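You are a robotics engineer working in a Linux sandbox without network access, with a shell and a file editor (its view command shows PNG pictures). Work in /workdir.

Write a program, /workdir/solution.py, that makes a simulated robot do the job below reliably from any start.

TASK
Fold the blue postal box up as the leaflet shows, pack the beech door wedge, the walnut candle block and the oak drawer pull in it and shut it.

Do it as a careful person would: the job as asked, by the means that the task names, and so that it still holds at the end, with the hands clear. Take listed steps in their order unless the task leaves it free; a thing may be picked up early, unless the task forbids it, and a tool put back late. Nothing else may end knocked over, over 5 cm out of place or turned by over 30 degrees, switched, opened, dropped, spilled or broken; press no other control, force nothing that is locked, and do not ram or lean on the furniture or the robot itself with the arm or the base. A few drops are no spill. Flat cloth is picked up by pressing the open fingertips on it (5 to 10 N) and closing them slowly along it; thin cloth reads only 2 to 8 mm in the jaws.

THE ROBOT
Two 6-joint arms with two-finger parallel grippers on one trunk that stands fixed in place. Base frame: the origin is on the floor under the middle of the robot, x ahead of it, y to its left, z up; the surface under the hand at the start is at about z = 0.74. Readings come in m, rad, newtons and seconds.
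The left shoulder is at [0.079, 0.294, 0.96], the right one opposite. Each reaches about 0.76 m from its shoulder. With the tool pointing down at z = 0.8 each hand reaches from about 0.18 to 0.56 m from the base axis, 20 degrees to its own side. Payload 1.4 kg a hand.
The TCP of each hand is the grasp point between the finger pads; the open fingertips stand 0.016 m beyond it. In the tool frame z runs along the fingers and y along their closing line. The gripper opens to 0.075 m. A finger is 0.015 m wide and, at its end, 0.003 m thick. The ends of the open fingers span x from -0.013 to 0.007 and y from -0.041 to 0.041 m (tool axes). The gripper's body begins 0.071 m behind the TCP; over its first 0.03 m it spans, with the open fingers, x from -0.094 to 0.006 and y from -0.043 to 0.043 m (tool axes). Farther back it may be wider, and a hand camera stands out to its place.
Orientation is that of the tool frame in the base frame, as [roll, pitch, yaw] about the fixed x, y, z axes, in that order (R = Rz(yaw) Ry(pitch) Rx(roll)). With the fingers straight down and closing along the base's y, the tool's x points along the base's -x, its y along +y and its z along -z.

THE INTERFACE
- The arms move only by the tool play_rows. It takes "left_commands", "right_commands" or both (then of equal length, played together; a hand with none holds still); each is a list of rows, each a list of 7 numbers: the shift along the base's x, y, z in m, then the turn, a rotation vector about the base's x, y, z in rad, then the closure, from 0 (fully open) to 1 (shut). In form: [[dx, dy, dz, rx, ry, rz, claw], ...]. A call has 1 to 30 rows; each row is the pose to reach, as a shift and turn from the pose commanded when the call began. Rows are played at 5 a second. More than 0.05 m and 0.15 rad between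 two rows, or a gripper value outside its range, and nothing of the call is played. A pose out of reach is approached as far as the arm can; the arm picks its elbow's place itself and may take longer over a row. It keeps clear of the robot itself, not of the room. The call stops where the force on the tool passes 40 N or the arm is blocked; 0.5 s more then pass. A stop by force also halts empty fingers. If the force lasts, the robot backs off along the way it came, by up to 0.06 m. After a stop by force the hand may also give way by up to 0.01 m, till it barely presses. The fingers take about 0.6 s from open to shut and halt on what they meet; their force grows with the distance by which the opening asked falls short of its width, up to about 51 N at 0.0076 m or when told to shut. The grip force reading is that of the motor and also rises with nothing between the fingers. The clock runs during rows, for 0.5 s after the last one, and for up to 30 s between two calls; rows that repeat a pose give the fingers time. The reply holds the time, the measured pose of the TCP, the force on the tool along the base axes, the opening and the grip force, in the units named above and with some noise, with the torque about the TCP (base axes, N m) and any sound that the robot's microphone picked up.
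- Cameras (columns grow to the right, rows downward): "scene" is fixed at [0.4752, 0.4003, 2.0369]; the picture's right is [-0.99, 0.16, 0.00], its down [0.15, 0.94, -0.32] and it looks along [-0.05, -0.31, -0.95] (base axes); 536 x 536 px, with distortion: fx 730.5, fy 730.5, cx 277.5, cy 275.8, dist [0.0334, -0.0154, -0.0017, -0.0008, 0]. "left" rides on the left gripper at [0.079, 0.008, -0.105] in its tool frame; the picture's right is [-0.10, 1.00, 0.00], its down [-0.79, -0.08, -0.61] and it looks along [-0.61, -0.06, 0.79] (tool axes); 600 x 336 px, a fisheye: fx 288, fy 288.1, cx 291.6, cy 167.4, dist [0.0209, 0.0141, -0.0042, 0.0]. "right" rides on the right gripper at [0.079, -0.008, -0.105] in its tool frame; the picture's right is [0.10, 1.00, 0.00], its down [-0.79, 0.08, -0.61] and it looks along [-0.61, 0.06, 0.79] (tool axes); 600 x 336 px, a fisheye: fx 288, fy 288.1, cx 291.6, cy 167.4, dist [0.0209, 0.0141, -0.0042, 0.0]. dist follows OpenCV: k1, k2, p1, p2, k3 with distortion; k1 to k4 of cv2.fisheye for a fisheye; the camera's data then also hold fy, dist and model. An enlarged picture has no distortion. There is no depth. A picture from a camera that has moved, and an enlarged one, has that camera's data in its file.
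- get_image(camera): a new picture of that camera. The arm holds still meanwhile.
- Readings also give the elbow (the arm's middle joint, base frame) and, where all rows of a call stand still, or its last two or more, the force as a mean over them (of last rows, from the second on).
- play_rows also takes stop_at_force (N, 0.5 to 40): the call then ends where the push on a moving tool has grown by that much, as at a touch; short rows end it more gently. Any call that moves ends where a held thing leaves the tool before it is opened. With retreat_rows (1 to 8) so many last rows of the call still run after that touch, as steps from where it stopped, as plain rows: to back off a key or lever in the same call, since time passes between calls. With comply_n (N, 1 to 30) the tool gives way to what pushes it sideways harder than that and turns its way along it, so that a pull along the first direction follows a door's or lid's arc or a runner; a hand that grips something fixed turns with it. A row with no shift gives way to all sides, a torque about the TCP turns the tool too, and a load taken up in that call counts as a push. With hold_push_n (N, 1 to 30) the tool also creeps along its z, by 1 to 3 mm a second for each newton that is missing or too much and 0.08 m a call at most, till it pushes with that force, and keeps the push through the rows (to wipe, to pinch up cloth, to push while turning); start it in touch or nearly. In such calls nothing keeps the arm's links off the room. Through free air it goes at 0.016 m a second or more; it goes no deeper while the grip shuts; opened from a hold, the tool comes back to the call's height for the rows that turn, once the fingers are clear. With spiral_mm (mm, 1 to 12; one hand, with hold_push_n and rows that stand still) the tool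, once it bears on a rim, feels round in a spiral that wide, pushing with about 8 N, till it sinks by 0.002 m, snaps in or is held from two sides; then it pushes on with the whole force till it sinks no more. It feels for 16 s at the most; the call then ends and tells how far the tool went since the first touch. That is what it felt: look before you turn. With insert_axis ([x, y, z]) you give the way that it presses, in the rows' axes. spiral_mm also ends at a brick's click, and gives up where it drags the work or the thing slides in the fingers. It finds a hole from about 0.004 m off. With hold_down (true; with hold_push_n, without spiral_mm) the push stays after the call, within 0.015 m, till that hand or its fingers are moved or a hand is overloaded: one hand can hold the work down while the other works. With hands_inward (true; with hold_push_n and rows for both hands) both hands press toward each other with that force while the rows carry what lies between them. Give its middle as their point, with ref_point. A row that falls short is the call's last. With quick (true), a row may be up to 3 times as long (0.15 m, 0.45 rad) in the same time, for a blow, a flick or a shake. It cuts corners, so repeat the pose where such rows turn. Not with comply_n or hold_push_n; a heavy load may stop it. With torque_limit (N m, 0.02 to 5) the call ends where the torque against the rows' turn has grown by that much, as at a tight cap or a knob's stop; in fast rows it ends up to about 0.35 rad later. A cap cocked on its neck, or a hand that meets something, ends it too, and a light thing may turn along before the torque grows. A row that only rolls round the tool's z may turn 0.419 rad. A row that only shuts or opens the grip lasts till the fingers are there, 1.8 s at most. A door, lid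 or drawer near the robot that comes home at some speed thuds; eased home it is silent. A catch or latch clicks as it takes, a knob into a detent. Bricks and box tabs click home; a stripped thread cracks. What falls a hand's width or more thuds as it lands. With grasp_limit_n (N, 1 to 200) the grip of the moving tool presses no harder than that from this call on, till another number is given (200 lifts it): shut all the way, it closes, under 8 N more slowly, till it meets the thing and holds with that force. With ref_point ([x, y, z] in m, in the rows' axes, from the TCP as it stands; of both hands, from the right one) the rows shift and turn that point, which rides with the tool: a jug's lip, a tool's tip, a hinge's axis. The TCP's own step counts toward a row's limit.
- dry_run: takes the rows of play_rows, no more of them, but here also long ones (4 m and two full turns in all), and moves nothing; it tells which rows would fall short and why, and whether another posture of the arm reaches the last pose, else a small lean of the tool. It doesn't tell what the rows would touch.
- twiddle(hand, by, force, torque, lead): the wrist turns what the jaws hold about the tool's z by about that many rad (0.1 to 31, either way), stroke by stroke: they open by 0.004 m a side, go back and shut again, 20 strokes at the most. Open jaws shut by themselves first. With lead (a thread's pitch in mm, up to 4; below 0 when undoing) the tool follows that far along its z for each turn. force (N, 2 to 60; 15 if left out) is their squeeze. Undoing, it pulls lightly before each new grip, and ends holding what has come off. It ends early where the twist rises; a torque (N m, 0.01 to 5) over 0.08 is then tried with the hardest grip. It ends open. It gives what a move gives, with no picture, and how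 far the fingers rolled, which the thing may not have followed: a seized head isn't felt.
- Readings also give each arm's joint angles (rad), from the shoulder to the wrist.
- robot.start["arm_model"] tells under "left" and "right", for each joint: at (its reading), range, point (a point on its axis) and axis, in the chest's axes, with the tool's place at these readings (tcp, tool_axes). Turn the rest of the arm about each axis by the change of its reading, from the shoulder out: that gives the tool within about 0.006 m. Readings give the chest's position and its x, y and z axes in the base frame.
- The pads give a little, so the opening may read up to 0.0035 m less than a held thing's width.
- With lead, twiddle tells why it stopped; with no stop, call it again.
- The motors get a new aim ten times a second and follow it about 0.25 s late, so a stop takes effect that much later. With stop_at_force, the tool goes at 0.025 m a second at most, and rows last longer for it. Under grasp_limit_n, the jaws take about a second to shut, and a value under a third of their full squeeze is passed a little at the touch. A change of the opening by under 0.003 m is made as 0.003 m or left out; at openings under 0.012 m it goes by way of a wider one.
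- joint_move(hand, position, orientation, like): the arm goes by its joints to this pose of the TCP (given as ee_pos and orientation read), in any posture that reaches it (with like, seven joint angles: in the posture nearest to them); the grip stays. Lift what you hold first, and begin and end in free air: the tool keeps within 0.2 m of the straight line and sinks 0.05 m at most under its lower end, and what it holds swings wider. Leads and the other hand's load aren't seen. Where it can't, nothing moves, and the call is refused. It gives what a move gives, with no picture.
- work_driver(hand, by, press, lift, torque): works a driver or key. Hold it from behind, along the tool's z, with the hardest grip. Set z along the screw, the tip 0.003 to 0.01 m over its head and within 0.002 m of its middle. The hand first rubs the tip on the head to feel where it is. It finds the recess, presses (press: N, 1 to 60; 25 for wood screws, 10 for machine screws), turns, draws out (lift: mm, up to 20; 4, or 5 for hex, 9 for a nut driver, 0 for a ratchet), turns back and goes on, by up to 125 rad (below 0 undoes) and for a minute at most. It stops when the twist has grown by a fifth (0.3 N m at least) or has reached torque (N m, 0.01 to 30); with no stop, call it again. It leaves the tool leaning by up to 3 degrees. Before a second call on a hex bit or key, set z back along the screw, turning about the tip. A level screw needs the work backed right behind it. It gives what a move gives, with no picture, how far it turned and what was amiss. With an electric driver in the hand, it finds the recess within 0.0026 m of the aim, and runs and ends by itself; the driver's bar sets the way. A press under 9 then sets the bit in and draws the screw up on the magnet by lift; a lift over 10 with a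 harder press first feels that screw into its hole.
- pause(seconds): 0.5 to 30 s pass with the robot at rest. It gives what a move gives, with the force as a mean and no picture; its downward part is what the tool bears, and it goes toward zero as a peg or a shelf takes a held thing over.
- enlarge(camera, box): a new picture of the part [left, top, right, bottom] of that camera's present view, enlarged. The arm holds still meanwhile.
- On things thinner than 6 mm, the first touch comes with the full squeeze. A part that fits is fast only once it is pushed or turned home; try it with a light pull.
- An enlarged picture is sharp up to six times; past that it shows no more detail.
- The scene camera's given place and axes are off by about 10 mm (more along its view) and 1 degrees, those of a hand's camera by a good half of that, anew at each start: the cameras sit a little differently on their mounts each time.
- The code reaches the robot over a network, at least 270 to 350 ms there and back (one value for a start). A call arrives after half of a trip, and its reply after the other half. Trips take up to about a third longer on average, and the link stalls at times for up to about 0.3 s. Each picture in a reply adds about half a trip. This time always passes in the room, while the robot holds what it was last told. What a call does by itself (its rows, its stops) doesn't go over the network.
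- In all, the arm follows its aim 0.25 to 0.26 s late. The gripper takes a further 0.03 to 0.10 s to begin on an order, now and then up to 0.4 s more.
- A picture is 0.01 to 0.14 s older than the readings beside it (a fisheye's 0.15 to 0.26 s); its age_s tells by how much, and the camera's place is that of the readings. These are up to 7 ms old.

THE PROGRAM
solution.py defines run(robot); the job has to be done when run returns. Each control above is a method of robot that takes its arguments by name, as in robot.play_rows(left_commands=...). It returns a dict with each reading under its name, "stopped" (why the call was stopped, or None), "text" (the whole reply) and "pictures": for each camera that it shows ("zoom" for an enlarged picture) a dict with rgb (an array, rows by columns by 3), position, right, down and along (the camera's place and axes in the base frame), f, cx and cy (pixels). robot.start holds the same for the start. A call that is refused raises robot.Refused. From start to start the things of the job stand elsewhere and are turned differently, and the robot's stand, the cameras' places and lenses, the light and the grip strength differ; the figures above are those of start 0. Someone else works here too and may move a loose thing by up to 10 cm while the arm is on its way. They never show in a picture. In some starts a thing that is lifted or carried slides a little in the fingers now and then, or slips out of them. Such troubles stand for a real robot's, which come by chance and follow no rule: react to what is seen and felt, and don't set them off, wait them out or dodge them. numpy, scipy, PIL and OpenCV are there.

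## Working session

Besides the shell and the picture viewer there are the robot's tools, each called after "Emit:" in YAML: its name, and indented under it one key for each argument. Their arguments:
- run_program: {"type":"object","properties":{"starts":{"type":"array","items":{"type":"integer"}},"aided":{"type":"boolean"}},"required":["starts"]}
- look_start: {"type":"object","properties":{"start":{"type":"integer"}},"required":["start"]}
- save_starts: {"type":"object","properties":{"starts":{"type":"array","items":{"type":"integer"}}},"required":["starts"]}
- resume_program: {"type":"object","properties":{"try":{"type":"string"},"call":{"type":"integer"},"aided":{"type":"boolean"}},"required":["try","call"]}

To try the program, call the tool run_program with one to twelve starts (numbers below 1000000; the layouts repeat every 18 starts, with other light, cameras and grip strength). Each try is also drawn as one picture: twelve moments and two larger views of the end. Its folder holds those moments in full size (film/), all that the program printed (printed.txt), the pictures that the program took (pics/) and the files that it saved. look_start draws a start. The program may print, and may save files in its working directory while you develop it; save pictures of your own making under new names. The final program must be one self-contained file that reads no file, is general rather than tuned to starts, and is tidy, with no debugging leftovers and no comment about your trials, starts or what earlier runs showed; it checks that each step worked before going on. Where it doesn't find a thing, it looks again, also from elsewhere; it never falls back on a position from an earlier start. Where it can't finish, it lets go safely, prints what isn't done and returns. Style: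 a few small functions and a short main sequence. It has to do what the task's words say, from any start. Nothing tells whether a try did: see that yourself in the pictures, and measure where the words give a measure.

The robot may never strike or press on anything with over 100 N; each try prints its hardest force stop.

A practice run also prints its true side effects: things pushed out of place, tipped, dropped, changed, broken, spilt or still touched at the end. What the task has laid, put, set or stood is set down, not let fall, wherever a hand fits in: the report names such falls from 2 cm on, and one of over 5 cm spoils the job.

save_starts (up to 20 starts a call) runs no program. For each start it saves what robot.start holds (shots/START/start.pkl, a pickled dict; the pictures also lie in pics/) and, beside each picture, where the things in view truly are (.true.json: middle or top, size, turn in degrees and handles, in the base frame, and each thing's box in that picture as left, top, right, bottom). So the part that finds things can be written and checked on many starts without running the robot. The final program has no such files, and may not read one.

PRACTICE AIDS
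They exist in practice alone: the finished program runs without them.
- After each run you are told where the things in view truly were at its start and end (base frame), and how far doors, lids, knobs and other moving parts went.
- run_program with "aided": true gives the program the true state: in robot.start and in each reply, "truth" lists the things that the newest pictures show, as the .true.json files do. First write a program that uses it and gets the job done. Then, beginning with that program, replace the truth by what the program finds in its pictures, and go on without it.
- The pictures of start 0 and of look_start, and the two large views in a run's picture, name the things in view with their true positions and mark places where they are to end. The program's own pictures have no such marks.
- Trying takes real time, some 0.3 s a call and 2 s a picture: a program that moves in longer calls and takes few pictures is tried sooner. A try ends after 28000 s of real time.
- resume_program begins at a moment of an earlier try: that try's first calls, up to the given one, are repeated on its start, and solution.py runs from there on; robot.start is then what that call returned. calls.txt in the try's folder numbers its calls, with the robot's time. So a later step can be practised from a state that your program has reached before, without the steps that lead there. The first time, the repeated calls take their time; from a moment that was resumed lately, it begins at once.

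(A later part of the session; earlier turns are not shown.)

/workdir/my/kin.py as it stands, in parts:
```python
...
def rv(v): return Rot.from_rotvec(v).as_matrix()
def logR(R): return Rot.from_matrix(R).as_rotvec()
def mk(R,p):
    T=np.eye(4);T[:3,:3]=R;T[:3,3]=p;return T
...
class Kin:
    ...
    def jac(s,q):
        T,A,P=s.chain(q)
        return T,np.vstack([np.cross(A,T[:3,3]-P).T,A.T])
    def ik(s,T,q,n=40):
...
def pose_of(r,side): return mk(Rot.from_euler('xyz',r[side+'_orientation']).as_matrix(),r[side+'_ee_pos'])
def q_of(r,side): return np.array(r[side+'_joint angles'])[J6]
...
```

Emit:
run_program:
  starts: [12,6]
  aided: true

```text
start 12: the program ran to its end; ended at 12 s after 10 calls; force stops 0; side effects: none; picture: runs/005_start12/film.png
truly, at the start (base frame, m): blue postal box middle [0.518, -0.247, 0.741], turned 163.0 degrees; beech door wedge middle [0.759, -0.153, 0.754], turned 9.0 degrees; blue postal box inside top [0.518, -0.249, 0.743], turned 163.0 degrees; walnut candle block middle [0.694, -0.04, 0.754], turned -117.0 degrees; oak drawer pull middle [0.542, 0.056, 0.754], turned -92.0 degrees; blue postal box right side middle [0.411, -0.214, 0.741], turned to 0.0 degrees (shut 90.0, open 0.0); blue postal box right back ear middle [0.379, -0.316, 0.741], turned to 0.0 degrees (shut 90.0, open 0.0); blue postal box right front ear middle [0.443, -0.111, 0.741], turned to -0.0 degrees (shut 90.0, open 0.0); blue postal box right lid wing middle [0.358, -0.42, 0.741], turned to 0.0 degrees (shut 90.0, open 0.0); blue postal box back wall middle [0.486, -0.35, 0.741], turned to -0.0 degrees (shut 90.0, open 0.0); blue postal box front wall middle [0.55, -0.145, 0.741], turned to -0.0 degrees (shut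 90.0, open 0.0); blue postal box wall top middle [0.559, -0.117, 0.741], turned to -0.0 degrees (shut 90.0, open 0.0); blue postal box lid middle [0.456, -0.447, 0.741], turned to 0.0 degrees (shut 90.0, open 0.0); blue postal box inner wall middle [0.567, -0.09, 0.741], turned to -0.0 degrees (shut 90.0, open 0.0); blue postal box left side middle [0.625, -0.281, 0.741], turned to 0.0 degrees (shut 90.0, open 0.0); blue postal box left back ear middle [0.593, -0.383, 0.741], turned to 0.0 degrees (shut 90.0, open 0.0)
truly, at the end (base frame, m): blue postal box middle [0.518, -0.247, 0.741], turned 163.0 degrees; beech door wedge middle [0.759, -0.153, 0.754], turned 9.0 degrees; blue postal box inside top [0.518, -0.249, 0.743], turned 163.0 degrees; walnut candle block middle [0.694, -0.04, 0.754], turned -117.0 degrees; oak drawer pull middle [0.542, 0.056, 0.754], turned -92.0 degrees; blue postal box right lid wing middle [0.358, -0.42, 0.741], turned to 0.0 degrees (shut 90.0, open 0.0); blue postal box lid flap middle [0.427, -0.54, 0.741], turned to 0.0 degrees (shut 90.0, open 0.0); blue postal box lid middle [0.456, -0.447, 0.741], turned to 0.0 degrees (shut 90.0, open 0.0); blue postal box right back ear middle [0.379, -0.316, 0.741], turned to 0.0 degrees (shut 90.0, open 0.0); blue postal box back wall middle [0.486, -0.35, 0.741], turned to -0.0 degrees (shut 90.0, open 0.0); blue postal box left lid wing middle [0.552, -0.48, 0.741], turned to 0.0 degrees (shut 90.0, open 0.0)
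truly, parts that move: blue postal box right side turns from 90 (shut) to 0 (open) degrees: 0 at the start, 0 to 0 on the way, 0 at the end; blue postal box right back ear turns from 90 (shut) to 0 (open) degrees: 0 at the start, 0 to 0 on the way, 0 at the end; blue postal box right front ear turns from 90 (shut) to 0 (open) degrees: -0 at the start, -0 to -0 on the way, -0 at the end; blue postal box right lid wing turns from 90 (shut) to 0 (open) degrees: 0 at the start, 0 to 0 on the way, 0 at the end; blue postal box back wall turns from 90 (shut) to 0 (open) degrees: -0 at the start, -0 to -0 on the way, -0 at the end; blue postal box front wall turns from 90 (shut) to 0 (open) degrees: -0 at the start, -0 to -0 on the way, -0 at the end; blue postal box wall top turns from 90 (shut) to 0 (open) degrees: -0 at the start, -0 to -0 on the way, -0 at the end; blue postal box lid turns from 90 (shut) to 0 (open) degrees: 0 at the start, 0 to 0 on the way, 0 at the end

start 6: the program ran to its end; ended at 255 s after 170 calls; force stops 0; side effects: none; picture: runs/005_start6/film.png
truly, at the start (base frame, m): blue postal box middle [0.357, -0.019, 0.741], turned 153.0 degrees; beech door wedge middle [0.608, 0.043, 0.754], turned 100.0 degrees; blue postal box inside top [0.356, -0.02, 0.743], turned 153.0 degrees; walnut candle block middle [0.675, -0.045, 0.754], turned 155.0 degrees; oak drawer pull middle [0.562, 0.226, 0.754], turned 47.0 degrees; blue postal box right front ear middle [0.305, 0.128, 0.741], turned to -0.0 degrees (shut 90.0, open 0.0); blue postal box front wall middle [0.405, 0.077, 0.741], turned to -0.0 degrees (shut 90.0, open 0.0); blue postal box wall top middle [0.418, 0.103, 0.741], turned to -0.0 degrees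 (shut 90.0, open 0.0); blue postal box right side middle [0.256, 0.032, 0.741], turned to 0.0 degrees (shut 90.0, open 0.0); blue postal box inner wall middle [0.431, 0.128, 0.741], turned to -0.0 degrees (shut 90.0, open 0.0); blue postal box back wall middle [0.308, -0.115, 0.741], turned to -0.0 degrees (shut 90.0, open 0.0); blue postal box lid middle [0.262, -0.206, 0.741], turned to 0.0 degrees (shut 90.0, open 0.0); blue postal box left back ear middle [0.409, -0.165, 0.741], turned to 0.0 degrees (shut 90.0, open 0.0); blue postal box left lid wing middle [0.352, -0.254, 0.741], turned to 0.0 degrees (shut 90.0, open 0.0); blue postal box right back ear middle [0.209, -0.064, 0.741], turned to 0.0 degrees (shut 90.0, open 0.0); blue postal box right lid wing middle [0.17, -0.163, 0.741], turned to 0.0 degrees (shut 90.0, open 0.0)
truly, at the end (base frame, m): blue postal box middle [0.357, -0.019, 0.741], turned 153.0 degrees; beech door wedge middle [0.608, 0.043, 0.754], turned 100.0 degrees; blue postal box inside top [0.356, -0.02, 0.743], turned 153.0 degrees; walnut candle block middle [0.675, -0.045, 0.754], turned 155.0 degrees; oak drawer pull middle [0.562, 0.226, 0.754], turned 47.0 degrees; blue postal box front wall middle [0.405, 0.077, 0.741], turned to -0.0 degrees (shut 90.0, open 0.0); blue postal box wall top middle [0.418, 0.103, 0.741], turned to -0.0 degrees (shut 90.0, open 0.0); blue postal box right front ear middle [0.305, 0.128, 0.741], turned to -0.0 degrees (shut 90.0, open 0.0); blue postal box inner wall middle [0.431, 0.128, 0.741], turned to -0.0 degrees (shut 90.0, open 0.0); blue postal box right side middle [0.256, 0.032, 0.741], turned to 0.0 degrees (shut 90.0, open 0.0); blue postal box left front ear middle [0.505, 0.027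, 0.741], turned to -0.0 degrees (shut 90.0, open 0.0); blue postal box left side middle [0.457, -0.069, 0.741], turned to 0.0 degrees (shut 90.0, open 0.0); blue postal box back wall middle [0.308, -0.115, 0.741], turned to -0.0 degrees (shut 90.0, open 0.0); blue postal box right back ear middle [0.209, -0.064, 0.741], turned to 0.0 degrees (shut 90.0, open 0.0); blue postal box left back ear middle [0.409, -0.165, 0.741], turned to 0.0 degrees (shut 90.0, open 0.0); blue postal box lid flap middle [0.219, -0.293, 0.741], turned to 0.0 degrees (shut 90.0, open 0.0)
truly, parts that move: blue postal box right front ear turns from 90 (shut) to 0 (open) degrees: -0 at the start, -0 to -0 on the way, -0 at the end; blue postal box front wall turns from 90 (shut) to 0 (open) degrees: -0 at the start, -0 to -0 on the way, -0 at the end; blue postal box wall top turns from 90 (shut) to 0 (open) degrees: -0 at the start, -0 to -0 on the way, -0 at the end; blue postal box right side turns from 90 (shut) to 0 (open) degrees: 0 at the start, 0 to 0 on the way, 0 at the end; blue postal box inner wall turns from 90 (shut) to 0 (open) degrees: -0 at the start, -0 to -0 on the way, -0 at the end; blue postal box back wall turns from 90 (shut) to 0 (open) degrees: -0 at the start, -0 to -0 on the way, -0 at the end; blue postal box lid turns from 90 (shut) to 0 (open) degrees: 0 at the start, 0 to 0 on the way, 0 at the end; blue postal box left back ear turns from 90 (shut) to 0 (open) degrees: 0 at the start, 0 to 0 on the way, 0 at the end
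```

```bash
cd /workdir; ls runs runs/*start12 runs/*start6; cat runs/*start6/printed.txt
```

```text
runs:
002_start4
003_start3
004_start3
005_start12
005_start6

runs/005_start12:
calls.txt
film
film.png
log.pkl
pics
printed.txt
solution.py

runs/005_start6:
calls.txt
film
film.png
log.pkl
pics
printed.txt
solution.py
```

```bash
cd /workdir; ls -l --time-style=full-iso runs/005_start6/pics/*right.png | awk '{print $7,$9}' | head -3;  cat > my/an1.py <<'E'
import pickle,sys; sys.path.insert(0,'my')
from kin import *
np.set_printoptions(precision=1,suppress=True,linewidth=200)
S=pickle.load(open('shots/6/start.pkl','rb')); L=pickle.load(open('runs/005_start6/log.pkl','rb'))
K={s:Kin(S,s) for s in ('left','right')}
qp={s:K[s].q0 for s in K}; qcp=dict(qp)
X=[]
for i,e in enumerate(L):
    if e[0] in('move','pause'):
        _,s,T,n,r=e
        q=q_of(r,s); M=pose_of(r,s); F,J=K[s].jac(q)
        qc,_=K[s].ik(T,q); qm,_=K[s].ik(M,q)
        tau=J.T@np.r_[r[s+'_force'],r[s+'_torque']]
        X.append((s,qc-q,tau))
        if i<42: print(e[0][0],s[0],'fk',(F[:3,3]-M[:3,3])*1e3,'dqc',(qc-qcp[s])*1e3,'dq',(q-qp[s])*1e3,'e',(qc-q)*1e3,'tau',tau*10,'perr',(M-T)[:3,3]*1e3)
        qp[s]=q;qcp[s]=qc
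for s in K:
    E=np.array([x[1] for x in X if x[0]==s]);Tq=np.array([x[2] for x in X if x[0]==s])
    print(s,'e range',E.min(0)*1e3,E.max(0)*1e3)
    for j in range(6):
        c=np.polyfit(E[:,j],Tq[:,j],1); print(j,np.round(c,3).tolist(),np.std(Tq[:,j]-np.polyval(c,E[:,j])).round(3))
E
python3 my/an1.py
```

```text
00:00:00.000000000 runs/005_start6/pics/000_right.png
00:00:00.000000000 runs/005_start6/pics/005_right.png
00:00:00.000000000 runs/005_start6/pics/013_right.png
m l fk [ 0.1 -0.1 -0.1] dqc [-1093.1  -211.3   176.7    44.3    -8.5 -1080.4] dq [-1087.7  -229.2   205.     25.4     0.7 -1053.3] e [ -5.3  18.  -28.3  18.9  -9.1 -27.1] tau [-1.9  4.7 19.4 11.1 -1.1  2.5] perr [-2.3 -2.2 -2.5]
m r fk [0.1 0.2 0.1] dqc [   44.4   354.6   185.8  -498.   -415.6 -1650. ] dq [   37.9   336.3   200.   -486.5  -395.9 -1621.5] e [  6.5  18.2 -14.2 -11.5 -19.7 -28.4] tau [-1.9  8.2 23.1 16.9  2.4  3.4] perr [-2.9 -8.   3.3]
p r fk [ 0.3 -0.1  0.1] dqc [ 0.  0. -0.  0.  0.  0.] dq [  0.   0.   0.   0.  -5. -12.] e [  6.5  18.2 -14.2 -11.5 -14.7 -16.4] tau [ 2.7 12.2 28.7 19.8  0.8  4.2] perr [-3.  -6.9  3.3]
m r fk [ 0.1 -0.3 -0.7] dqc [  2.6  -6.1  15.1 -10.2  -0.1   2.8] dq [ 0.  2.  0. -5.  0.  0.] e [  9.1  10.1   1.  -16.7 -14.8 -13.6] tau [-0.3  6.5 13.5  9.2  1.7  2. ] perr [ 0.3 -6.   4.5]
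m r fk [ 0.5 -0.2  0.2] dqc [-0.6 -8.3 17.4 -8.8  0.  -0.7] dq [  0.  -2.   1. -10.   0.   0.] e [  8.4   3.8  17.3 -15.5 -14.8 -14.3] tau [ -3.7  -8.6 -12.2  -5.2   1.2  -0.1] perr [ 4.1 -3.2  4.8]
m r fk [0.1 0.7 0.2] dqc [ 13.6  25.6 -36.8   5.1  -0.5  14.9] dq [13.  5.  0. -2. -2.  1.] e [  9.   24.4 -19.5  -8.4 -13.3  -0.4] tau [-0.6  8.  24.7 17.9  2.3  2.6] perr [-1.9 -8.4  4.1]
m r fk [0.  0.3 0.3] dqc [ 106.7 -318.   405.2 -248.2  414.2 2103.3] dq [ 108. -267.  370. -272.  386. 2067.] e [  7.7 -26.6  15.7  15.4  15.   35.9] tau [ -6.3  -3.2 -18.7 -14.8   2.6   0.5] perr [ 5.   2.4 -4.3]
p r fk [-0.2 -0.2 -0.1] dqc [-0.  0. -0. -0. -0. -0.] dq [ 0.  0.  2.  5.  5. 24.] e [  7.7 -26.6  13.7  10.4  10.   11.9] tau [ -8.3  -5.6 -17.4 -12.    3.2   0.7] perr [ 4.5  2.1 -4.4]
m r fk [-0.1 -0.1 -0.2] dqc [ 0.7 -3.9  4.1 -0.2  0.1  0.6] dq [ 1. -2.  0.  0.  0.  0.] e [  7.4 -28.5  17.8  10.1  10.1  12.6] tau [ -5.4  -3.  -19.4 -15.3   2.3   1. ] perr [ 5.2  2.8 -3.9]
m r fk [0.6 0.2 0.5] dqc [ 4.3 -8.7 13.5 -4.8  0.6  4.3] dq [ 2. -7. 12.  0.  0.  4.] e [  9.7 -30.3  19.3   5.3  10.6  12.9] tau [ -8.5  -3.6 -21.6 -16.7   3.4   1. ] perr [ 4.3  1.6 -4.7]
m r fk [0.3 0.1 0. ] dqc [ -4.2  10.6 -26.3  15.8  -0.5  -4.1] dq [0. 2. 0. 7. 0. 0.] e [  5.5 -21.7  -7.   14.1  10.1   8.7] tau [-2.   3.8  0.3 -2.8  1.2 -0.4] perr [-1.2 -1.2 -7.8]
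m r fk [-0.2 -0.2 -0.3] dqc [   10.8   320.   -553.6   479.9    67.2 -1337.8] dq [    7.   281.  -549.   478.    61. -1295.] e [  9.4  17.4 -11.6  16.   16.3 -34. ] tau [-4.3  5.6 19.5 14.2 -0.1  1.1] perr [0.2 1.3 2.4]
p r fk [ 0.5 -0.1  0.5] dqc [ 0.  0. -0.  0.  0. -0.] dq [  0.   0.  -2.   3.   4. -20.] e [  9.4  17.4  -9.6  13.   12.3 -14. ] tau [-4.1  8.6 23.1 15.8 -0.3  1.6] perr [0.6 0.2 2.3]
m r fk [-0.2  0.3  0.3] dqc [ -0.6   5.9 -10.4   4.5   0.1  -0.6] dq [ 2.  4. -7.  6.  0.  0.] e [  6.8  19.2 -13.1  11.6  12.3 -14.6] tau [-7.7 11.1 29.6 20.5  1.1  1.5] perr [-0.1 -0.2  2.6]
m r fk [ 0.1 -0.3 -0.4] dqc [  9.8   3.5 -29.4  26.4  -1.1   9.8] dq [  7.   3. -26.  22.   0.   0.] e [  9.6  19.8 -16.5  16.   11.2  -4.8] tau [-6.4 12.2 26.9 17.2  0.7  1. ] perr [ 0.7 -0.7  2.5]
m r fk [0.2 0.  0.4] dqc [  -2.4   72.9 -129.9   56.9    0.3   -2.4] dq [   0.   68. -126.   49.    0.    0.] e [  7.2  24.6 -20.4  23.8  11.5  -7.3] tau [-5.5 12.  25.6 17.   0.   1.6] perr [1.  0.4 2.6]
m r fk [-0.   0.1 -0.2] dqc [ 144.1 -192.3  758.6 -777.6  242.8  384. ] dq [ 143. -134.  726. -703.  223.  348.] e [  8.3 -33.6  12.2 -50.7  31.3  28.7] tau [  2.1  -3.9 -19.4 -13.3  -0.8  -1.1] perr [-9.7 -8.8 -6.9]
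p r fk [-0.   0.1 -0.3] dqc [-0.  0. -0.  0. -0. -0.] dq [  0.  -2.   0. -38.  16.  19.] e [  8.3 -31.6  12.2 -12.7  15.3   9.7] tau [  2.7   0.6 -15.  -12.   -2.2  -0.1] perr [-2.1 -3.2 -7.1]
m r fk [ 0.1  0.3 -0.3] dqc [-3.9  0.2  3.1 -4.5 -0.4 -4. ] dq [ 0.  0.  0. -4.  0.  0.] e [  4.5 -31.4  15.3 -13.2  15.    5.7] tau [  3.7  -4.8 -20.8 -13.9  -2.   -0.3] perr [-2.3 -1.5 -6.6]
m r fk [0.7 0.3 0.4] dqc [ -4.2 -23.6  11.1  11.2  -0.4  -4.4] dq [ -2. -28.  12.   0.   0.  -2.] e [  2.3 -27.   14.4  -2.   14.6   3.4] tau [  1.   -2.3 -17.5 -12.5  -1.4  -0.2] perr [-1.2  1.4 -6.3]
m r fk [0.3 0.6 0.2] dqc [14.   3.8  4.5 -4.   1.3 14.5] dq [6. 0. 4. 0. 0. 7.] e [ 10.2 -23.2  14.9  -6.   15.9  10.9] tau [  1.7  -3.  -18.  -12.8  -1.4  -0.5] perr [ 0.7 -1.1 -4.8]
m r fk [-0.2 -0.2 -0.3] dqc [-175.9  179.6 -395.9  587.6 -111.4  817.4] dq [-158.  135. -361.  553.  -80.  800.] e [ -7.7  21.4 -20.   28.6 -15.6  28.2] tau [ 0.1  7.5 23.8 16.3  0.9 -2.7] perr [2.1 0.3 1.5]
p r fk [ 0.2 -0.4 -0.4] dqc [-0.  0. -0.  0. -0.  0.] dq [-1.  3. -7. 16. -5. 15.] e [ -6.7  18.4 -13.   12.6 -10.6  13.2] tau [ 0.5  8.  24.7 17.   0.8 -2.9] perr [0.2 0.5 2.9]
m r fk [ 0.2  0.3 -0. ] dqc [-2.9 -1.9 -4.9  6.3  0.8 -2.8] dq [ 0.  0. -9.  5.  0.  0.] e [-9.6 16.4 -8.9 13.9 -9.8 10.4] tau [ 2.2  8.1 22.7 14.4 -0.3 -1.9] perr [0.7 1.6 2.4]
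m r fk [-0.   0.2  0.3] dqc [  2.3 -19.6  20.6  -0.6  -0.6   2.2] dq [ 0. -2.  0.  2.  0.  0.] e [ -7.3  -1.2  11.7  11.3 -10.4  12.6] tau [ 3.9 -4.4 -7.4 -4.  -1.4  0.1] perr [4.7 3.6 0. ]
m r fk [ 0.1 -0.5 -0.4] dqc [ 32.2  34.6 -64.6  35.6  -8.9  31.4] dq [ 15.  13. -37.  26.  -7.  28.] e [  9.9  20.4 -15.9  20.9 -12.3  16. ] tau [-2.5  9.4 24.6 15.8  2.4 -2.9] perr [ 4.5 -2.9  2.5]
m r fk [ 0.1 -0.2 -0.3] dqc [  79.   -98.7  -88.2   56.5  -62.8 -906.2] dq [  79.  -49.  -85.   61.  -63. -855.] e [  9.8 -29.3 -19.1  16.4 -12.1 -35.2] tau [-6.   7.9  4.5 -2.7  2.3  0.1] perr [ -0.8  -5.4 -12.8]
p r fk [-0.3  0.3  0. ] dqc [ 0.  0. -0.  0.  0.  0.] dq [  2.  -2.   0.   2.  -2. -21.] e [  7.8 -27.3 -19.1  14.4 -10.1 -14.2] tau [-5.2  8.3  4.2 -3.7  2.2  0.4] perr [ -0.6  -6.  -12.3]
m r fk [0.1 0.4 0.1] dqc [ 1.  -6.   6.8 -0.7 -0.1  1. ] dq [ 0.  0. -2.  0.  0.  0.] e [  8.8 -33.3 -10.3  13.7 -10.2 -13.2] tau [-2.4  9.   2.1 -5.7  1.   0.5] perr [  0.7  -5.  -12.7]
m r fk [ 0.   0.5 -0.3] dqc [ 14.4 -12.9  27.3 -12.8  -2.2  14.3] dq [ 14. -14.   0.   0.  -2.   2.] e [  9.2 -32.2  17.    0.9 -10.4  -0.9] tau [  1.2  -5.8 -25.9 -20.4   1.4  -0.4] perr [ 5.2 -1.8 -6.5]
m r fk [-0.   0.3  0. ] dqc [-2.7 -1.  -5.   5.8  0.4 -2.7] dq [ 0. -2.  2.  0.  0. -2.] e [  6.5 -31.3  10.    6.7 -10.   -1.6] tau [ -1.8  -3.2 -20.8 -17.8   2.7  -0.2] perr [ 4.1 -1.4 -8.1]
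m r fk [0.6 0.1 0.3] dqc [  -0.2  221.  -195.7  -32.9 -314.9  211.5] dq [   0.  170. -170.  -12. -295.  183.] e [  6.3  19.8 -15.7 -14.2 -29.9  26.9] tau [ 0.3  8.5 22.1 16.8  2.6 -1.4] perr [  0.9 -10.3   3.6]
p r fk [ 0.6 -0.2  0.2] dqc [ 0.  0.  0. -0.  0. -0.] dq [  0.   1.  -5.   0. -17.  11.] e [  6.3  18.8 -10.7 -14.2 -12.9  15.9] tau [ 3.2  9.7 26.1 19.6  1.8 -1.6] perr [-0.2 -6.5  4.9]
m r fk [ 0.3  0.1 -0.2] dqc [ 0.2  0.2 -5.8  5.6 -0.   0.2] dq [ 1.  0. -3.  0.  0.  0.] e [  5.4  19.  -13.5  -8.6 -12.9  16. ] tau [ 3.8  7.9 24.5 18.9  1.  -1.5] perr [ 0.1 -6.3  4.5]
m r fk [ 0.1 -0.4 -0.1] dqc [  5.2   3.7 -23.9  19.1  -0.8   5.2] dq [  0.   4. -28.   2.  -2.   5.] e [ 10.6  18.7  -9.4   8.5 -11.7  16.3] tau [ 1.8  9.3 25.7 18.5  3.  -2.4] perr [ 5.3 -3.3  3.8]
left e range [-10.8 -33.9 -37.4 -34.  -27.8 -32.2] [11.5 33.6 21.2 43.7 33.1 37.2]
0 [-33.731, 0.104] 0.366
1 [19.237, 0.136] 0.663
2 [-110.93, -0.483] 0.673
3 [30.149, -0.08] 1.467
4 [1.421, -0.009] 0.144
5 [-2.701, 0.009] 0.155
right e range [-10.8 -37.5 -25.1 -56.9 -29.9 -35.2] [11.5 28.9 19.3 44.6 31.3 35.9]
0 [-25.569, -0.053] 0.3
1 [20.161, 0.41] 0.475
2 [-126.019, 0.042] 0.712
3 [30.926, 0.25] 1.349
4 [-5.58, 0.079] 0.155
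5 [-3.748, -0.01] 0.131
```

```bash
cd /workdir; cat > my/cam.py <<'E'
import numpy as np, cv2
def cam_pose(p):
    R=np.array([p['right'],p['down'],p['along']]).T
    return mk(Rot.from_matrix(R).as_matrix(),p['position'])
def lens(p,X):
    """camera-frame points to pixels"""
    z=np.maximum(X[...,2],1e-6); x=X[...,0]/z; y=X[...,1]/z
    m=p.get('model'); k=p.get('dist')
    if m=='fisheye':
        r=np.hypot(X[...,0],X[...,1])+1e-12; t=np.arctan2(r,X[...,2]); t2=t*t
        s=t*(1+t2*(k[0]+t2*(k[1]+t2*(k[2]+t2*k[3]))))/r
        x=X[...,0]*s;y=X[...,1]*s
    elif m=='radial':
        r2=x*x+y*y; s=1+r2*(k[0]+r2*(k[1]+r2*k[4]))
        x,y=x*s+2*k[2]*x*y+k[3]*(r2+2*x*x),y*s+k[2]*(r2+2*y*y)+2*k[3]*x*y
    return np.stack([p['f']*x+p['cx'],p.get('fy',p['f'])*y+p['cy']],-1)
def project(p,X,T=None):
    T=cam_pose(p) if T is None else T
    return lens(p,(X-T[:3,3])@T[:3,:3])
E
cat > my/an2.py <<'E'
import pickle
exec(open('my/kin.py').read()); exec(open('my/cam.py').read())
L=pickle.load(open('runs/005_start12/log.pkl','rb'))
B=mk(rv([0,0,np.radians(163.3)]),[0.518,-0.247,0.743])
s=0.0003
v,u=np.meshgrid(np.arange(-0.22,0.36,s),np.arange(-0.17,0.17,s))
X=np.stack([u,v,0*u],-1)@B[:3,:3].T+B[:3,3]
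out=np.zeros(u.shape+(3,),np.uint8); best=np.zeros(u.shape)
for e in L:
    if e[0]=='zoom':
        p=e[1]; uv=project(p,X).astype(np.float32)
        im=cv2.remap(p['rgb'],uv[...,0],uv[...,1],cv2.INTER_CUBIC)
        d=np.minimum(uv,535-uv).min(-1); m=d>best; out[m]=im[m]; best[m]=d[m]
cv2.imwrite('my/blank.png',out[...,::-1])
E
python3 my/an2.py
```

```text
(no output)
```

View /workdir/my/blank.png

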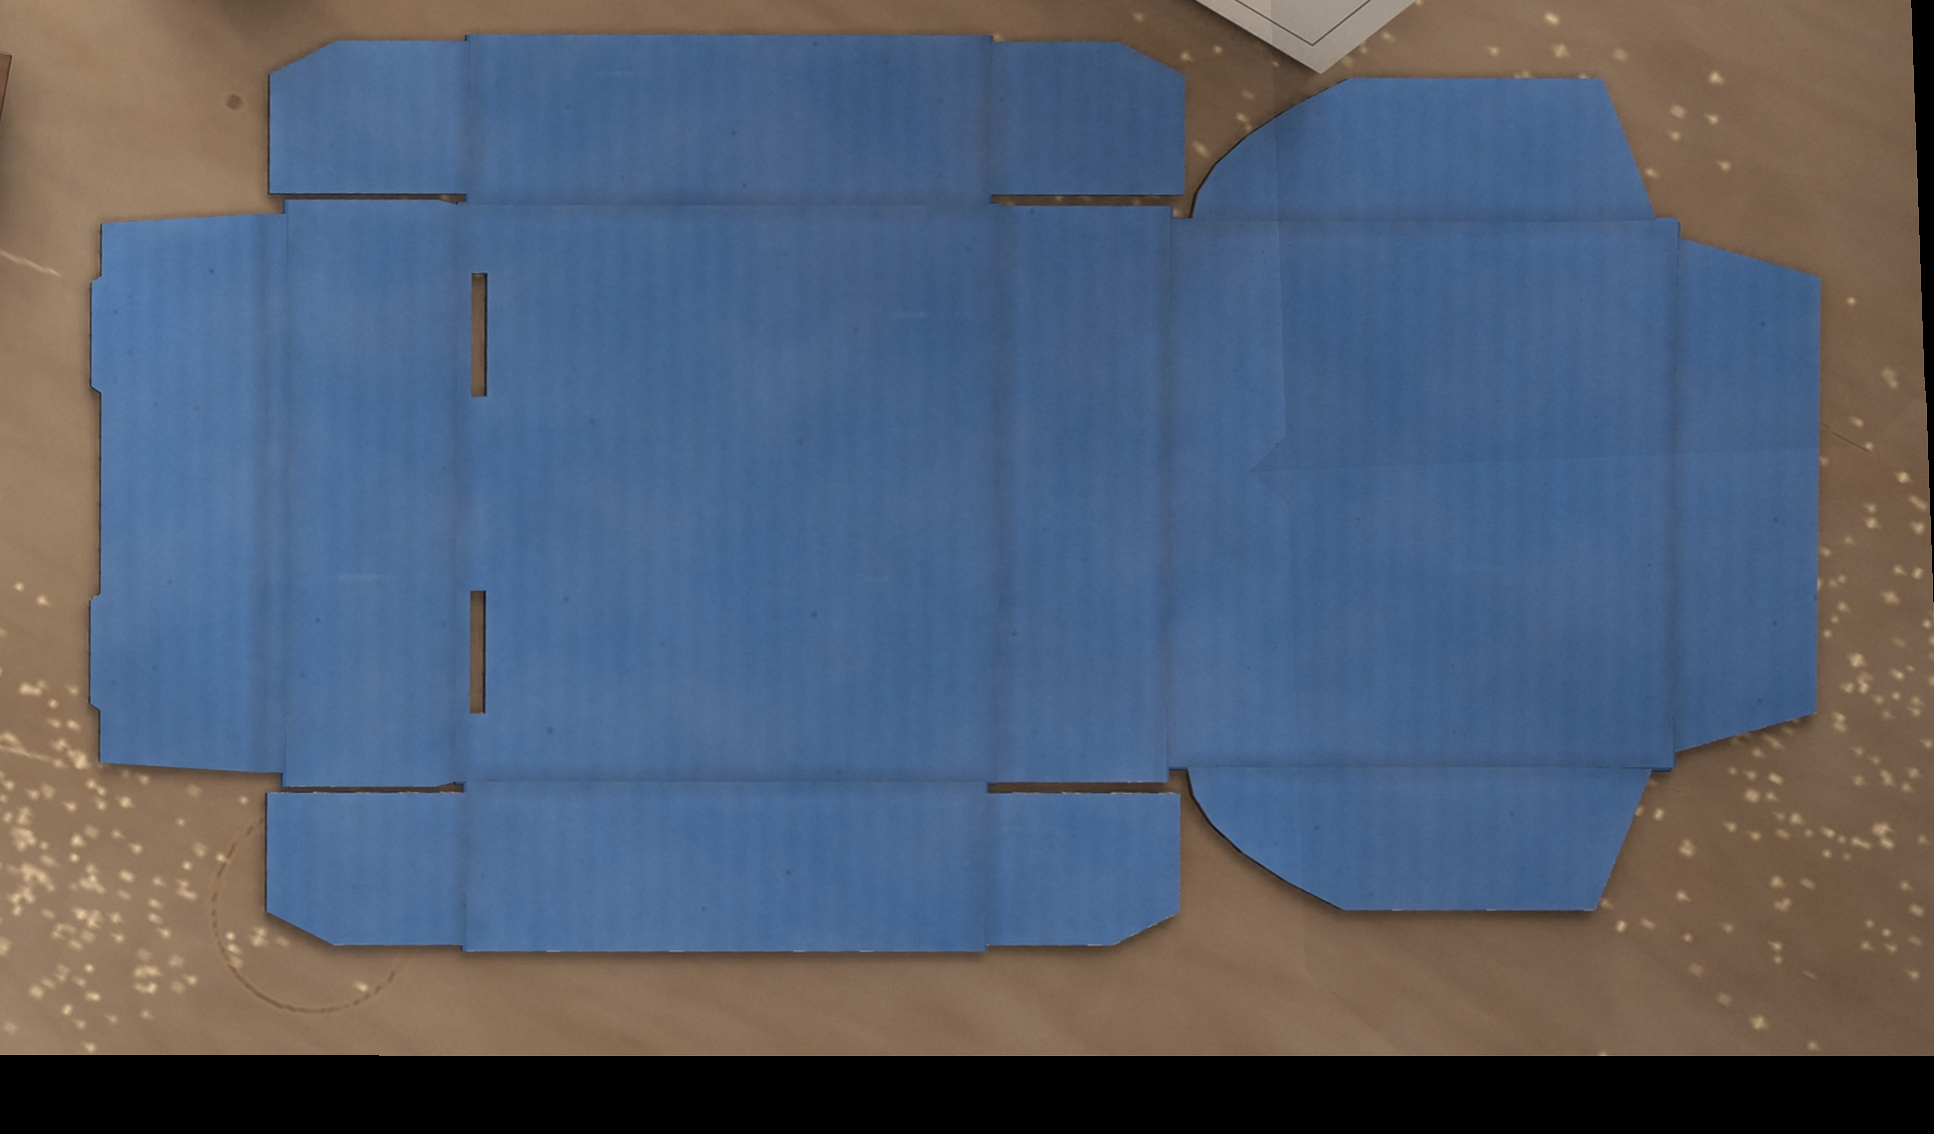

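```bash
cd /workdir
cat > my/blank.py <<'E'
HALF=np.array([(0,-188.3),(30.2,-188.3),(32,-191.3),(63.3,-191.3),(65.1,-188.3),(80.9,-188.3),(84,-133.2),(88,-133.2),(88,-86),(86.5,-81.5),(86.5,-78.5),
 (89.8,-78.5),(89.8,-137.3),(125.9,-137.3),(135.6,-118),(135.6,-78.5),(137.4,-78.5),(137.4,78.5),(135.6,78.5),(135.6,118),(125.9,137.3),(89.8,137.3),(89.8,78.5),(86.4,78.5),
 (86.4,132.5),(82.5,132.5),(82.5,138.4),(89.5,139.7),(98.5,145.6),(106.5,154),(116,168.6),(124.6,185.6),(124.6,261.7),(82.5,278),(82.5,285),(77,285),(65.5,327.5),(0,327.5)])/1e3
OUTLINE=np.vstack([HALF[1:-1],HALF[-2:0:-1]*[-1,1]])
def edge_samples(poly,step=0.006):
    P=[];N=[]
    for a,b in zip(poly,np.roll(poly,-1,0)):
        L=np.linalg.norm(b-a)
        if L<0.008: continue
        t=(b-a)/L; n=int(max(1,round((L-0.004)/step)))
        for s in (np.arange(n)+.5)/n*(L-0.004)+0.002:
            p=a+t*s
            if 0.08<abs(p[0])<0.092 and 0.075<abs(p[1])<0.137: continue
            P.append(p);N.append([t[1],-t[0]])
    return np.array(P),np.array(N)
def blueness(rgb):
    a=rgb.astype(np.float32)
    return (a[...,2]-a[...,0])/(a[...,2]+a[...,0]+30)
E
cat > my/an3.py <<'E'
import pickle
for f in ('kin','cam','blank'): exec(open(f'my/{f}.py').read())
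L=pickle.load(open('runs/005_start6/log.pkl','rb'))
B=mk(rv([0,0,np.radians(153.1)]),[0.357,-0.019,0.743])
ims=[]
for e in L:
    if e[0]=='img':
        p=e[2]; im=p['rgb'].copy()
        P,N=edge_samples(OUTLINE)
        X=np.c_[P,0*P[:,0]]@B[:3,:3].T+B[:3,3]
        for q in project(p,X): cv2.circle(im,(int(q[0]),int(q[1])),1,(255,255,0),-1)
        ims.append(im)
ims=ims[:6]+ims[14:20]
cv2.imwrite('my/a.png',np.vstack([np.hstack(ims[i*3:i*3+3]) for i in range(4)])[...,::-1])
E
python3 my/an3.py
```

```text
(no output)
```

View /workdir/my/a.png

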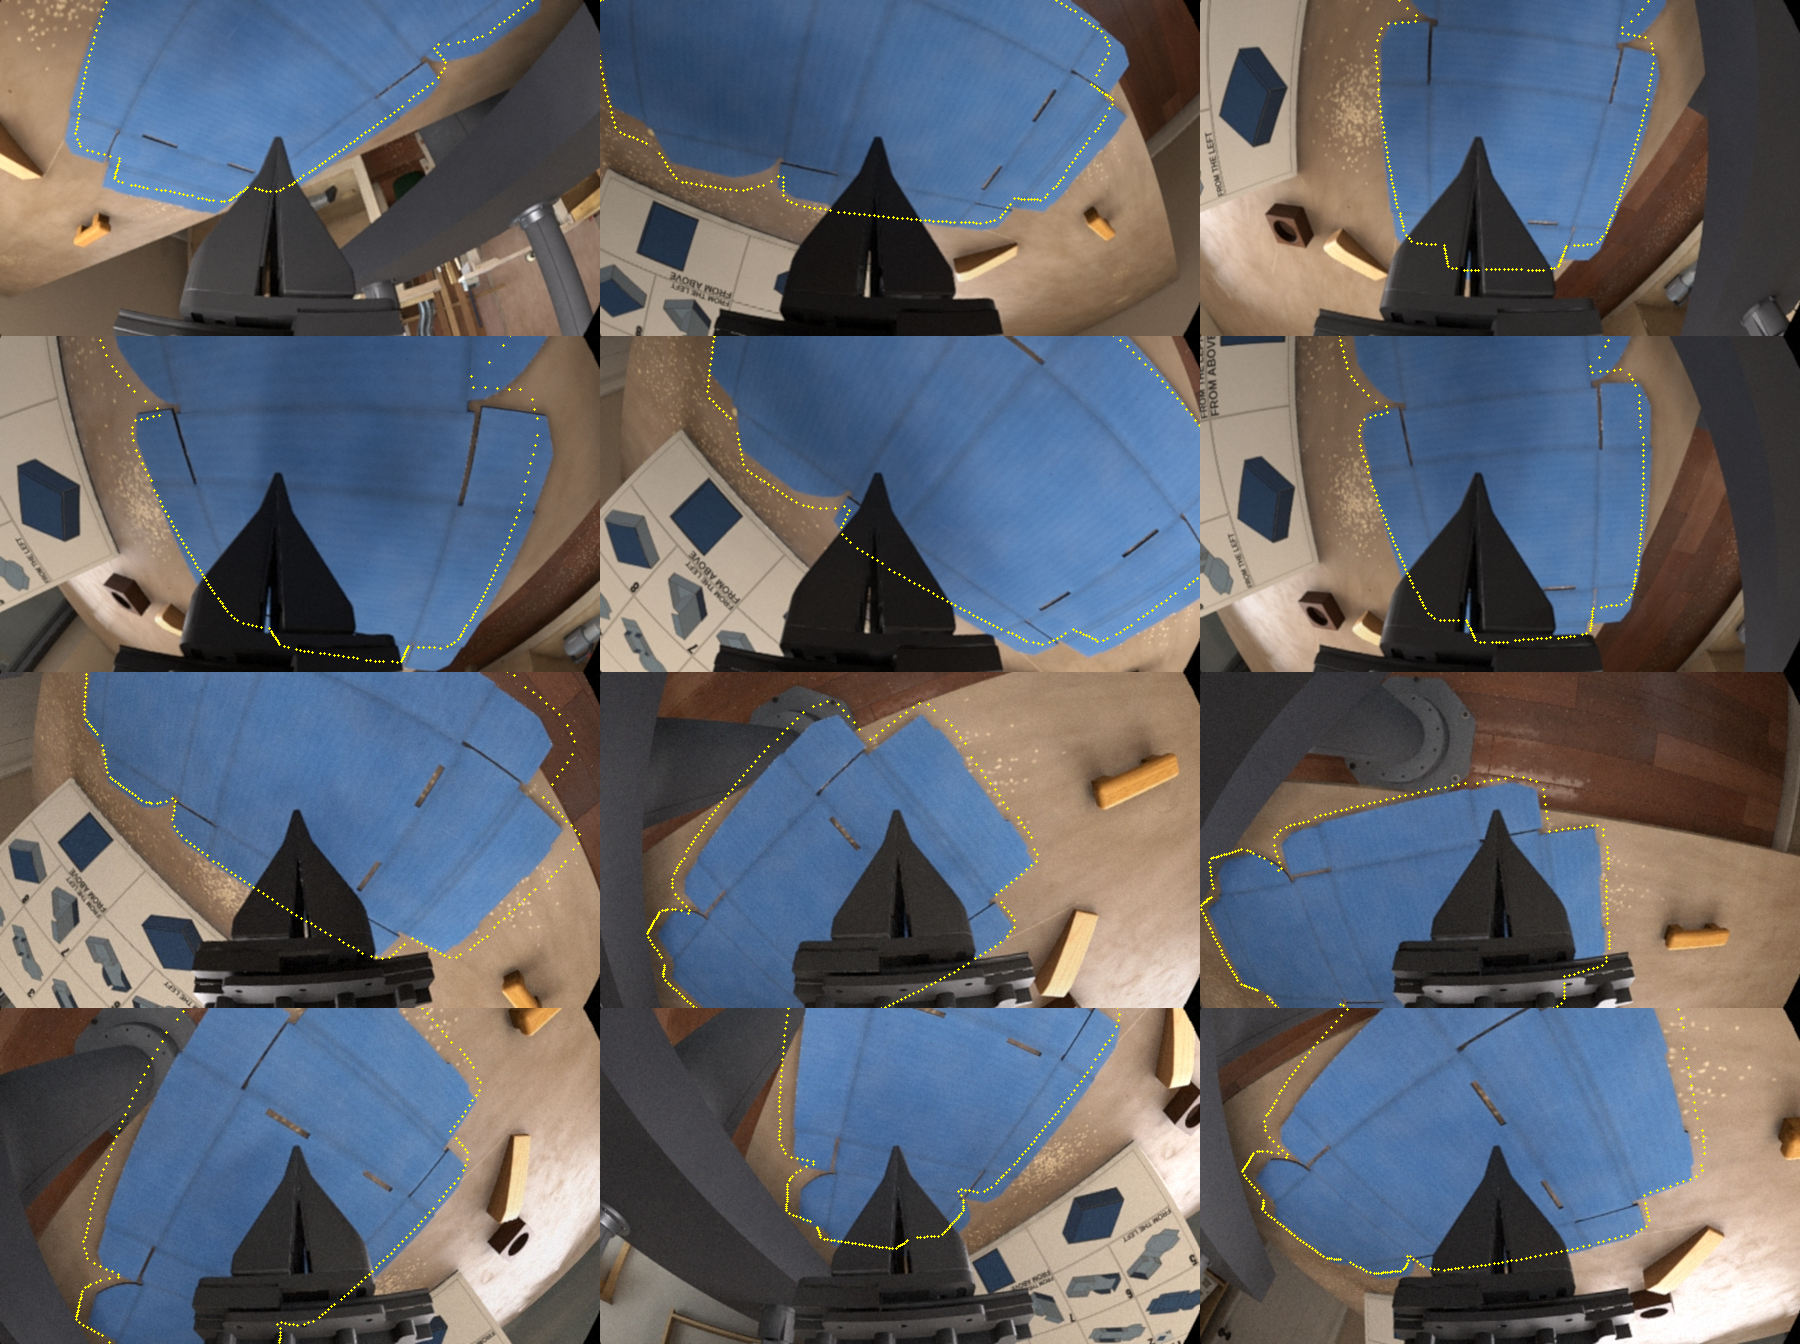

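```bash
cd /workdir; cat > my/fit.py <<'E'
from scipy.ndimage import map_coordinates
from scipy.optimize import least_squares
def nudge(T,x):
    return T@mk(rv(x[3:6]),x[:3])
def find_edges(p,T,X,D,reach,mask=None):
    """X model points, D points a bit outward; returns idx, found px, normals"""
    a=p['rgb'].astype(np.float32); d=cv2.GaussianBlur(a[...,2]-a[...,0],(0,0),0.7); bl=cv2.GaussianBlur(blueness(p['rgb']),(0,0),0.7)
    uv=project(p,X,T); t=project(p,X+np.cross([0,0,1.],D)*1e-3,T)-uv; o=project(p,X+D*1e-3,T)-uv
    n=np.c_[t[:,1],-t[:,0]]; n/=np.linalg.norm(n,axis=1)[:,None]+1e-9; n*=np.sign((n*o).sum(1))[:,None]
    s=np.arange(-reach-4,reach+4.01,.5)
    G=uv[:,None]+n[:,None]*s[None,:,None]
    f=lambda im:map_coordinates(im,[G[...,1],G[...,0]],order=1,cval=np.nan)
    V=f(d);Bq=f(bl)
    g=V[:,6:-10]-V[:,10:-6]
    ok=(Bq[:,2:-14]>0.12)&(Bq[:,14:-2]<-0.04)
    g=np.where(ok,np.nan_to_num(g),0)
    k=g.argmax(1); i=np.arange(len(k)); good=(g[i,k]>8)&(k>0)&(k<g.shape[1]-1)
    k=np.clip(k,1,g.shape[1]-2); a0,a1,a2=g[i,k-1],g[i,k],g[i,k+1]
    good&=(a0>0)&(a2>0)
    off=s[8:-8][k]+.25*(a0-a2)/np.minimum(a0-2*a1+a2,-1e-6)
    return good,uv+n*off[:,None],n
def fit_cam(p,B,T0=None):
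    P,N=edge_samples(OUTLINE,0.004)
    X=np.c_[P,0*P[:,0]]@B[:3,:3].T+B[:3,3]; D=np.c_[N,0*N[:,0]]@B[:3,:3].T
    T0=cam_pose(p) if T0 is None else T0; x=np.zeros(6)
    for reach in (30,20,10,5,3,2):
        g,F,n=find_edges(p,nudge(T0,x),X,D,reach)
        res=lambda x:np.r_[((project(p,X[g],nudge(T0,x))-F[g])*n[g]).sum(1),x/np.r_[[.02]*3,[.1]*3]*reach/5]
        o=least_squares(res,x,loss='cauchy',f_scale=reach/5,x_scale=np.r_[[.01]*3,[.05]*3]); x=o.x
    return nudge(T0,x),(X[g],F[g],n[g]),np.sqrt(np.mean(o.fun[:-6]**2))
E
cat > my/an4.py <<'E'
import pickle
for f in ('kin','cam','blank','fit'): exec(open(f'my/{f}.py').read())
np.set_printoptions(precision=1,suppress=True,linewidth=200)
L=pickle.load(open('runs/005_start6/log.pkl','rb'))
B=mk(rv([0,0,np.radians(153.1)]),[0.357,-0.019,0.743])
O=[];hist={'left':[],'right':[]}
for e in L:
    if e[0] in('pause','move'): r=e[4]; hist[e[1]].append(q_of(r,e[1]))
    if e[0]=='img':
        p=e[2]; s=e[1]
        T,obs,rms=fit_cam(p,B)
        C=cam_pose(p); M=pose_of(r,s); mount=np.linalg.inv(M)@C
        Tt=T@np.linalg.inv(mount)
        print(s[0],len(obs[0]),'%.2f'%rms,'tcp err',(Tt-M)[:3,3]*1e3,'rot base',np.degrees(logR(Tt[:3,:3]@M[:3,:3].T)),'tool',np.degrees(logR(M[:3,:3].T@Tt[:3,:3])),'q',q_of(r,s),'dir',np.sign(hist[s][-1]-hist[s][-3]) if len(hist[s])>2 else '')
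        O.append(dict(side=s,T=T,obs=obs,p={k:v for k,v in p.items() if k!='rgb'},M=M,q=q_of(r,s),dir=np.sign(hist[s][-1]-hist[s][-3]) if len(hist[s])>2 else np.sign(hist[s][-1]-np.array([.3,.3,1.5,1.2,1.57,.3]))))
pickle.dump(O,open('my/O6.pkl','wb'))
E
python3 my/an4.py
```

```text
r 196 0.19 tcp err [-2.9 -2.  -4.9] rot base [-2.  -0.6  3.5] tool [-0.8  2.8 -2.9] q [ 0.5  0.6  1.6  1.   1.2 -1.1] dir 
r 201 0.21 tcp err [ 7.4 -1.4 -9.5] rot base [-3.2 -0.9  3.6] tool [ 2.6 -1.3 -3.9] q [0.7 0.3 2.  0.7 1.5 1. ] dir [ 1. -1.  1. -1.  1.  1.]
r 176 0.23 tcp err [ 0.6  2.  -4.2] rot base [-2.6 -0.1  3.7] tool [ 1.8  2.2 -3.5] q [ 0.7  0.6  1.5  1.2  1.6 -0.4] dir [ 1.  1. -1.  1.  1. -1.]
r 143 0.26 tcp err [ 4.7 -1.7 -6.3] rot base [-4.   0.2  3.5] tool [ 2.3  1.9 -4.4] q [0.8 0.5 2.  0.6 1.9 0. ] dir [ 1. -1.  1. -1.  1.  1.]
r 163 0.28 tcp err [ 7.1 -0.  -6.2] rot base [-2.2  0.3  4.6] tool [ 2.4 -1.5 -4.2] q [0.7 0.6 1.7 1.1 1.8 0.8] dir [-1.  1. -1.  1. -1.  1.]
r 167 0.23 tcp err [ 3.4  0.7 -6.3] rot base [-2.7  0.   3.8] tool [ 2.6  1.5 -3.6] q [ 0.8  0.6  1.5  1.2  1.7 -0. ] dir [ 1. -1. -1.  1. -1. -1.]
r 168 0.24 tcp err [ 4.1  1.  -7. ] rot base [-2.1 -1.2  3.9] tool [ 3.1  0.8 -3.3] q [0.8 0.7 1.4 1.2 1.4 0.2] dir [ 0.  1. -1. -1. -1.  1.]
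r 149 0.47 tcp err [-1.1  5.  -7.8] rot base [-4.2 -0.7  3. ] tool [ 1.5  2.6 -4.3] q [ 0.6  0.4  2.2  0.2  1.5 -0.4] dir [-1. -1.  1. -1.  1. -1.]
r 160 0.33 tcp err [ 3.6  2.7 -5.6] rot base [-1.6  0.2  4.5] tool [ 2.9 -0.6 -3.8] q [0.6 0.8 1.4 1.3 1.6 0.5] dir [ 1.  1. -1.  1.  1.  1.]
r 149 0.18 tcp err [ 2.1 -1.8 -6.5] rot base [-2.9 -0.5  3.7] tool [ 1.3  2.9 -3.5] q [ 0.9  0.6  1.5  1.1  1.5 -0.4] dir [ 1. -1.  1. -1. -1. -1.]
r 136 0.22 tcp err [-0.5  1.9 -8. ] rot base [-3.7 -1.   3.4] tool [ 1.8  2.1 -4.3] q [ 0.8  0.7  1.4  0.8  1.6 -0.2] dir [-1.  1. -1. -1.  1.  1.]
r 108 0.18 tcp err [ 3.4 -0.6 -9.4] rot base [-3.  -1.6  3.3] tool [ 3.   1.6 -3.3] q [0.8 0.7 1.7 0.6 1.3 0.1] dir [ 1. -1.  1. -1. -1.  1.]
r 171 0.24 tcp err [  5.6   2.2 -10.3] rot base [-3.5 -1.5  3.1] tool [ 2.6 -0.6 -4.1] q [0.5 0.1 2.4 0.3 1.3 0.8] dir [-1. -1.  1. -1.  1.  1.]
r 216 0.22 tcp err [ 5.6  0.3 -7.5] rot base [-2.7 -0.3  3.6] tool [ 2.4 -0.5 -3.8] q [0.5 0.3 1.9 0.9 1.6 0.6] dir [ 1.  1. -1.  1.  1. -1.]
l 195 0.20 tcp err [-1.5  8.9 11.5] rot base [ 1.4  1.7 -0.9] tool [-1.5  1.8 -0.1] q [0.6 0.8 1.5 0.9 1.1 0.6] dir [ 1.  1. -1. -1. -1.  1.]
l 194 0.24 tcp err [ 1.7  7.4 12.8] rot base [ 0.8  2.1 -0.4] tool [1.3 1.7 0.8] q [ 0.6  1.   1.1  1.4  1.7 -0.4] dir [ 1.  1. -1.  1.  1. -1.]
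l 207 0.20 tcp err [ 0.8  3.2 15.2] rot base [ 1.   1.7 -0.5] tool [-0.2  1.9  0.5] q [0.7 0.8 1.4 1.4 1.6 0.1] dir [ 1. -1.  1.  1. -1.  1.]
l 173 0.19 tcp err [-1.4 13.6  9.9] rot base [ 1.9  1.9 -0.7] tool [1.3 2.1 1.3] q [ 0.9  0.7  1.6  0.8  1.8 -0.4] dir [ 1.  1.  1. -1.  1. -1.]
l 196 0.18 tcp err [-0.4 16.   4.8] rot base [ 1.7  1.4 -1.1] tool [1.7 1.6 0.8] q [ 0.8  0.5  1.6  0.9  1.4 -0.8] dir [-1. -1. -1.  1. -1. -1.]
l 251 0.23 tcp err [-4.1 13.  10.1] rot base [ 1.2  1.6 -1.2] tool [0.7 2.1 0.8] q [ 0.6  0.7  1.6  0.8  1.4 -0.3] dir [-1.  1. -1. -1. -1.  1.]
l 216 0.23 tcp err [-0.9 15.5  8.2] rot base [ 1.7  2.  -0.9] tool [1.9 1.6 1.2] q [ 0.8  0.3  2.   0.7  1.7 -0.7] dir [ 1. -1.  1. -1.  1. -1.]
l 257 0.22 tcp err [-4.4 11.2 10.3] rot base [ 1.2  1.7 -1.3] tool [0.6 2.1 1.1] q [ 0.6  0.7  1.7  0.8  1.5 -0.2] dir [-1.  1. -1.  1. -1.  1.]
l 245 0.23 tcp err [-1.8 15.9  9.2] rot base [ 1.7  1.9 -0.8] tool [1.4 2.1 0.8] q [ 0.8  0.5  2.   0.6  1.6 -0.5] dir [ 1. -1.  1. -1.  1. -1.]
l 226 0.24 tcp err [-2.3 11.7  9.8] rot base [ 1.   1.6 -1.1] tool [1.3 1.5 0.9] q [ 0.6  0.6  1.6  1.   1.5 -0.7] dir [-1.  1. -1.  1. -1. -1.]
l 214 0.21 tcp err [-3.2 14.1  7.8] rot base [ 1.5  2.1 -1.1] tool [1.6 1.9 1.3] q [ 0.7  0.5  1.7  0.8  1.6 -0.5] dir [ 1. -1.  1. -1.  1.  1.]
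l 176 0.21 tcp err [-10.    1.1   7.2] rot base [ 2.1  2.6 -1.3] tool [-1.9  2.7  1.5] q [0.7 0.4 1.7 0.8 1.7 0.7] dir [-1. -1.  1.  1.  1.  1.]
l 147 0.16 tcp err [-1.  16.2  6.8] rot base [ 1.8  1.8 -0.9] tool [1.8 1.6 1.4] q [ 0.9  0.8  1.4  0.8  1.8 -0.7] dir [ 1.  1. -1.  1.  1. -1.]
l 263 0.21 tcp err [-4.2  7.2 10.9] rot base [ 1.1  1.6 -1.3] tool [-0.2  2.1  1. ] q [0.6 0.7 1.4 1.1 1.5 0. ] dir [-1. -1. -1.  1. -1.  1.]
```

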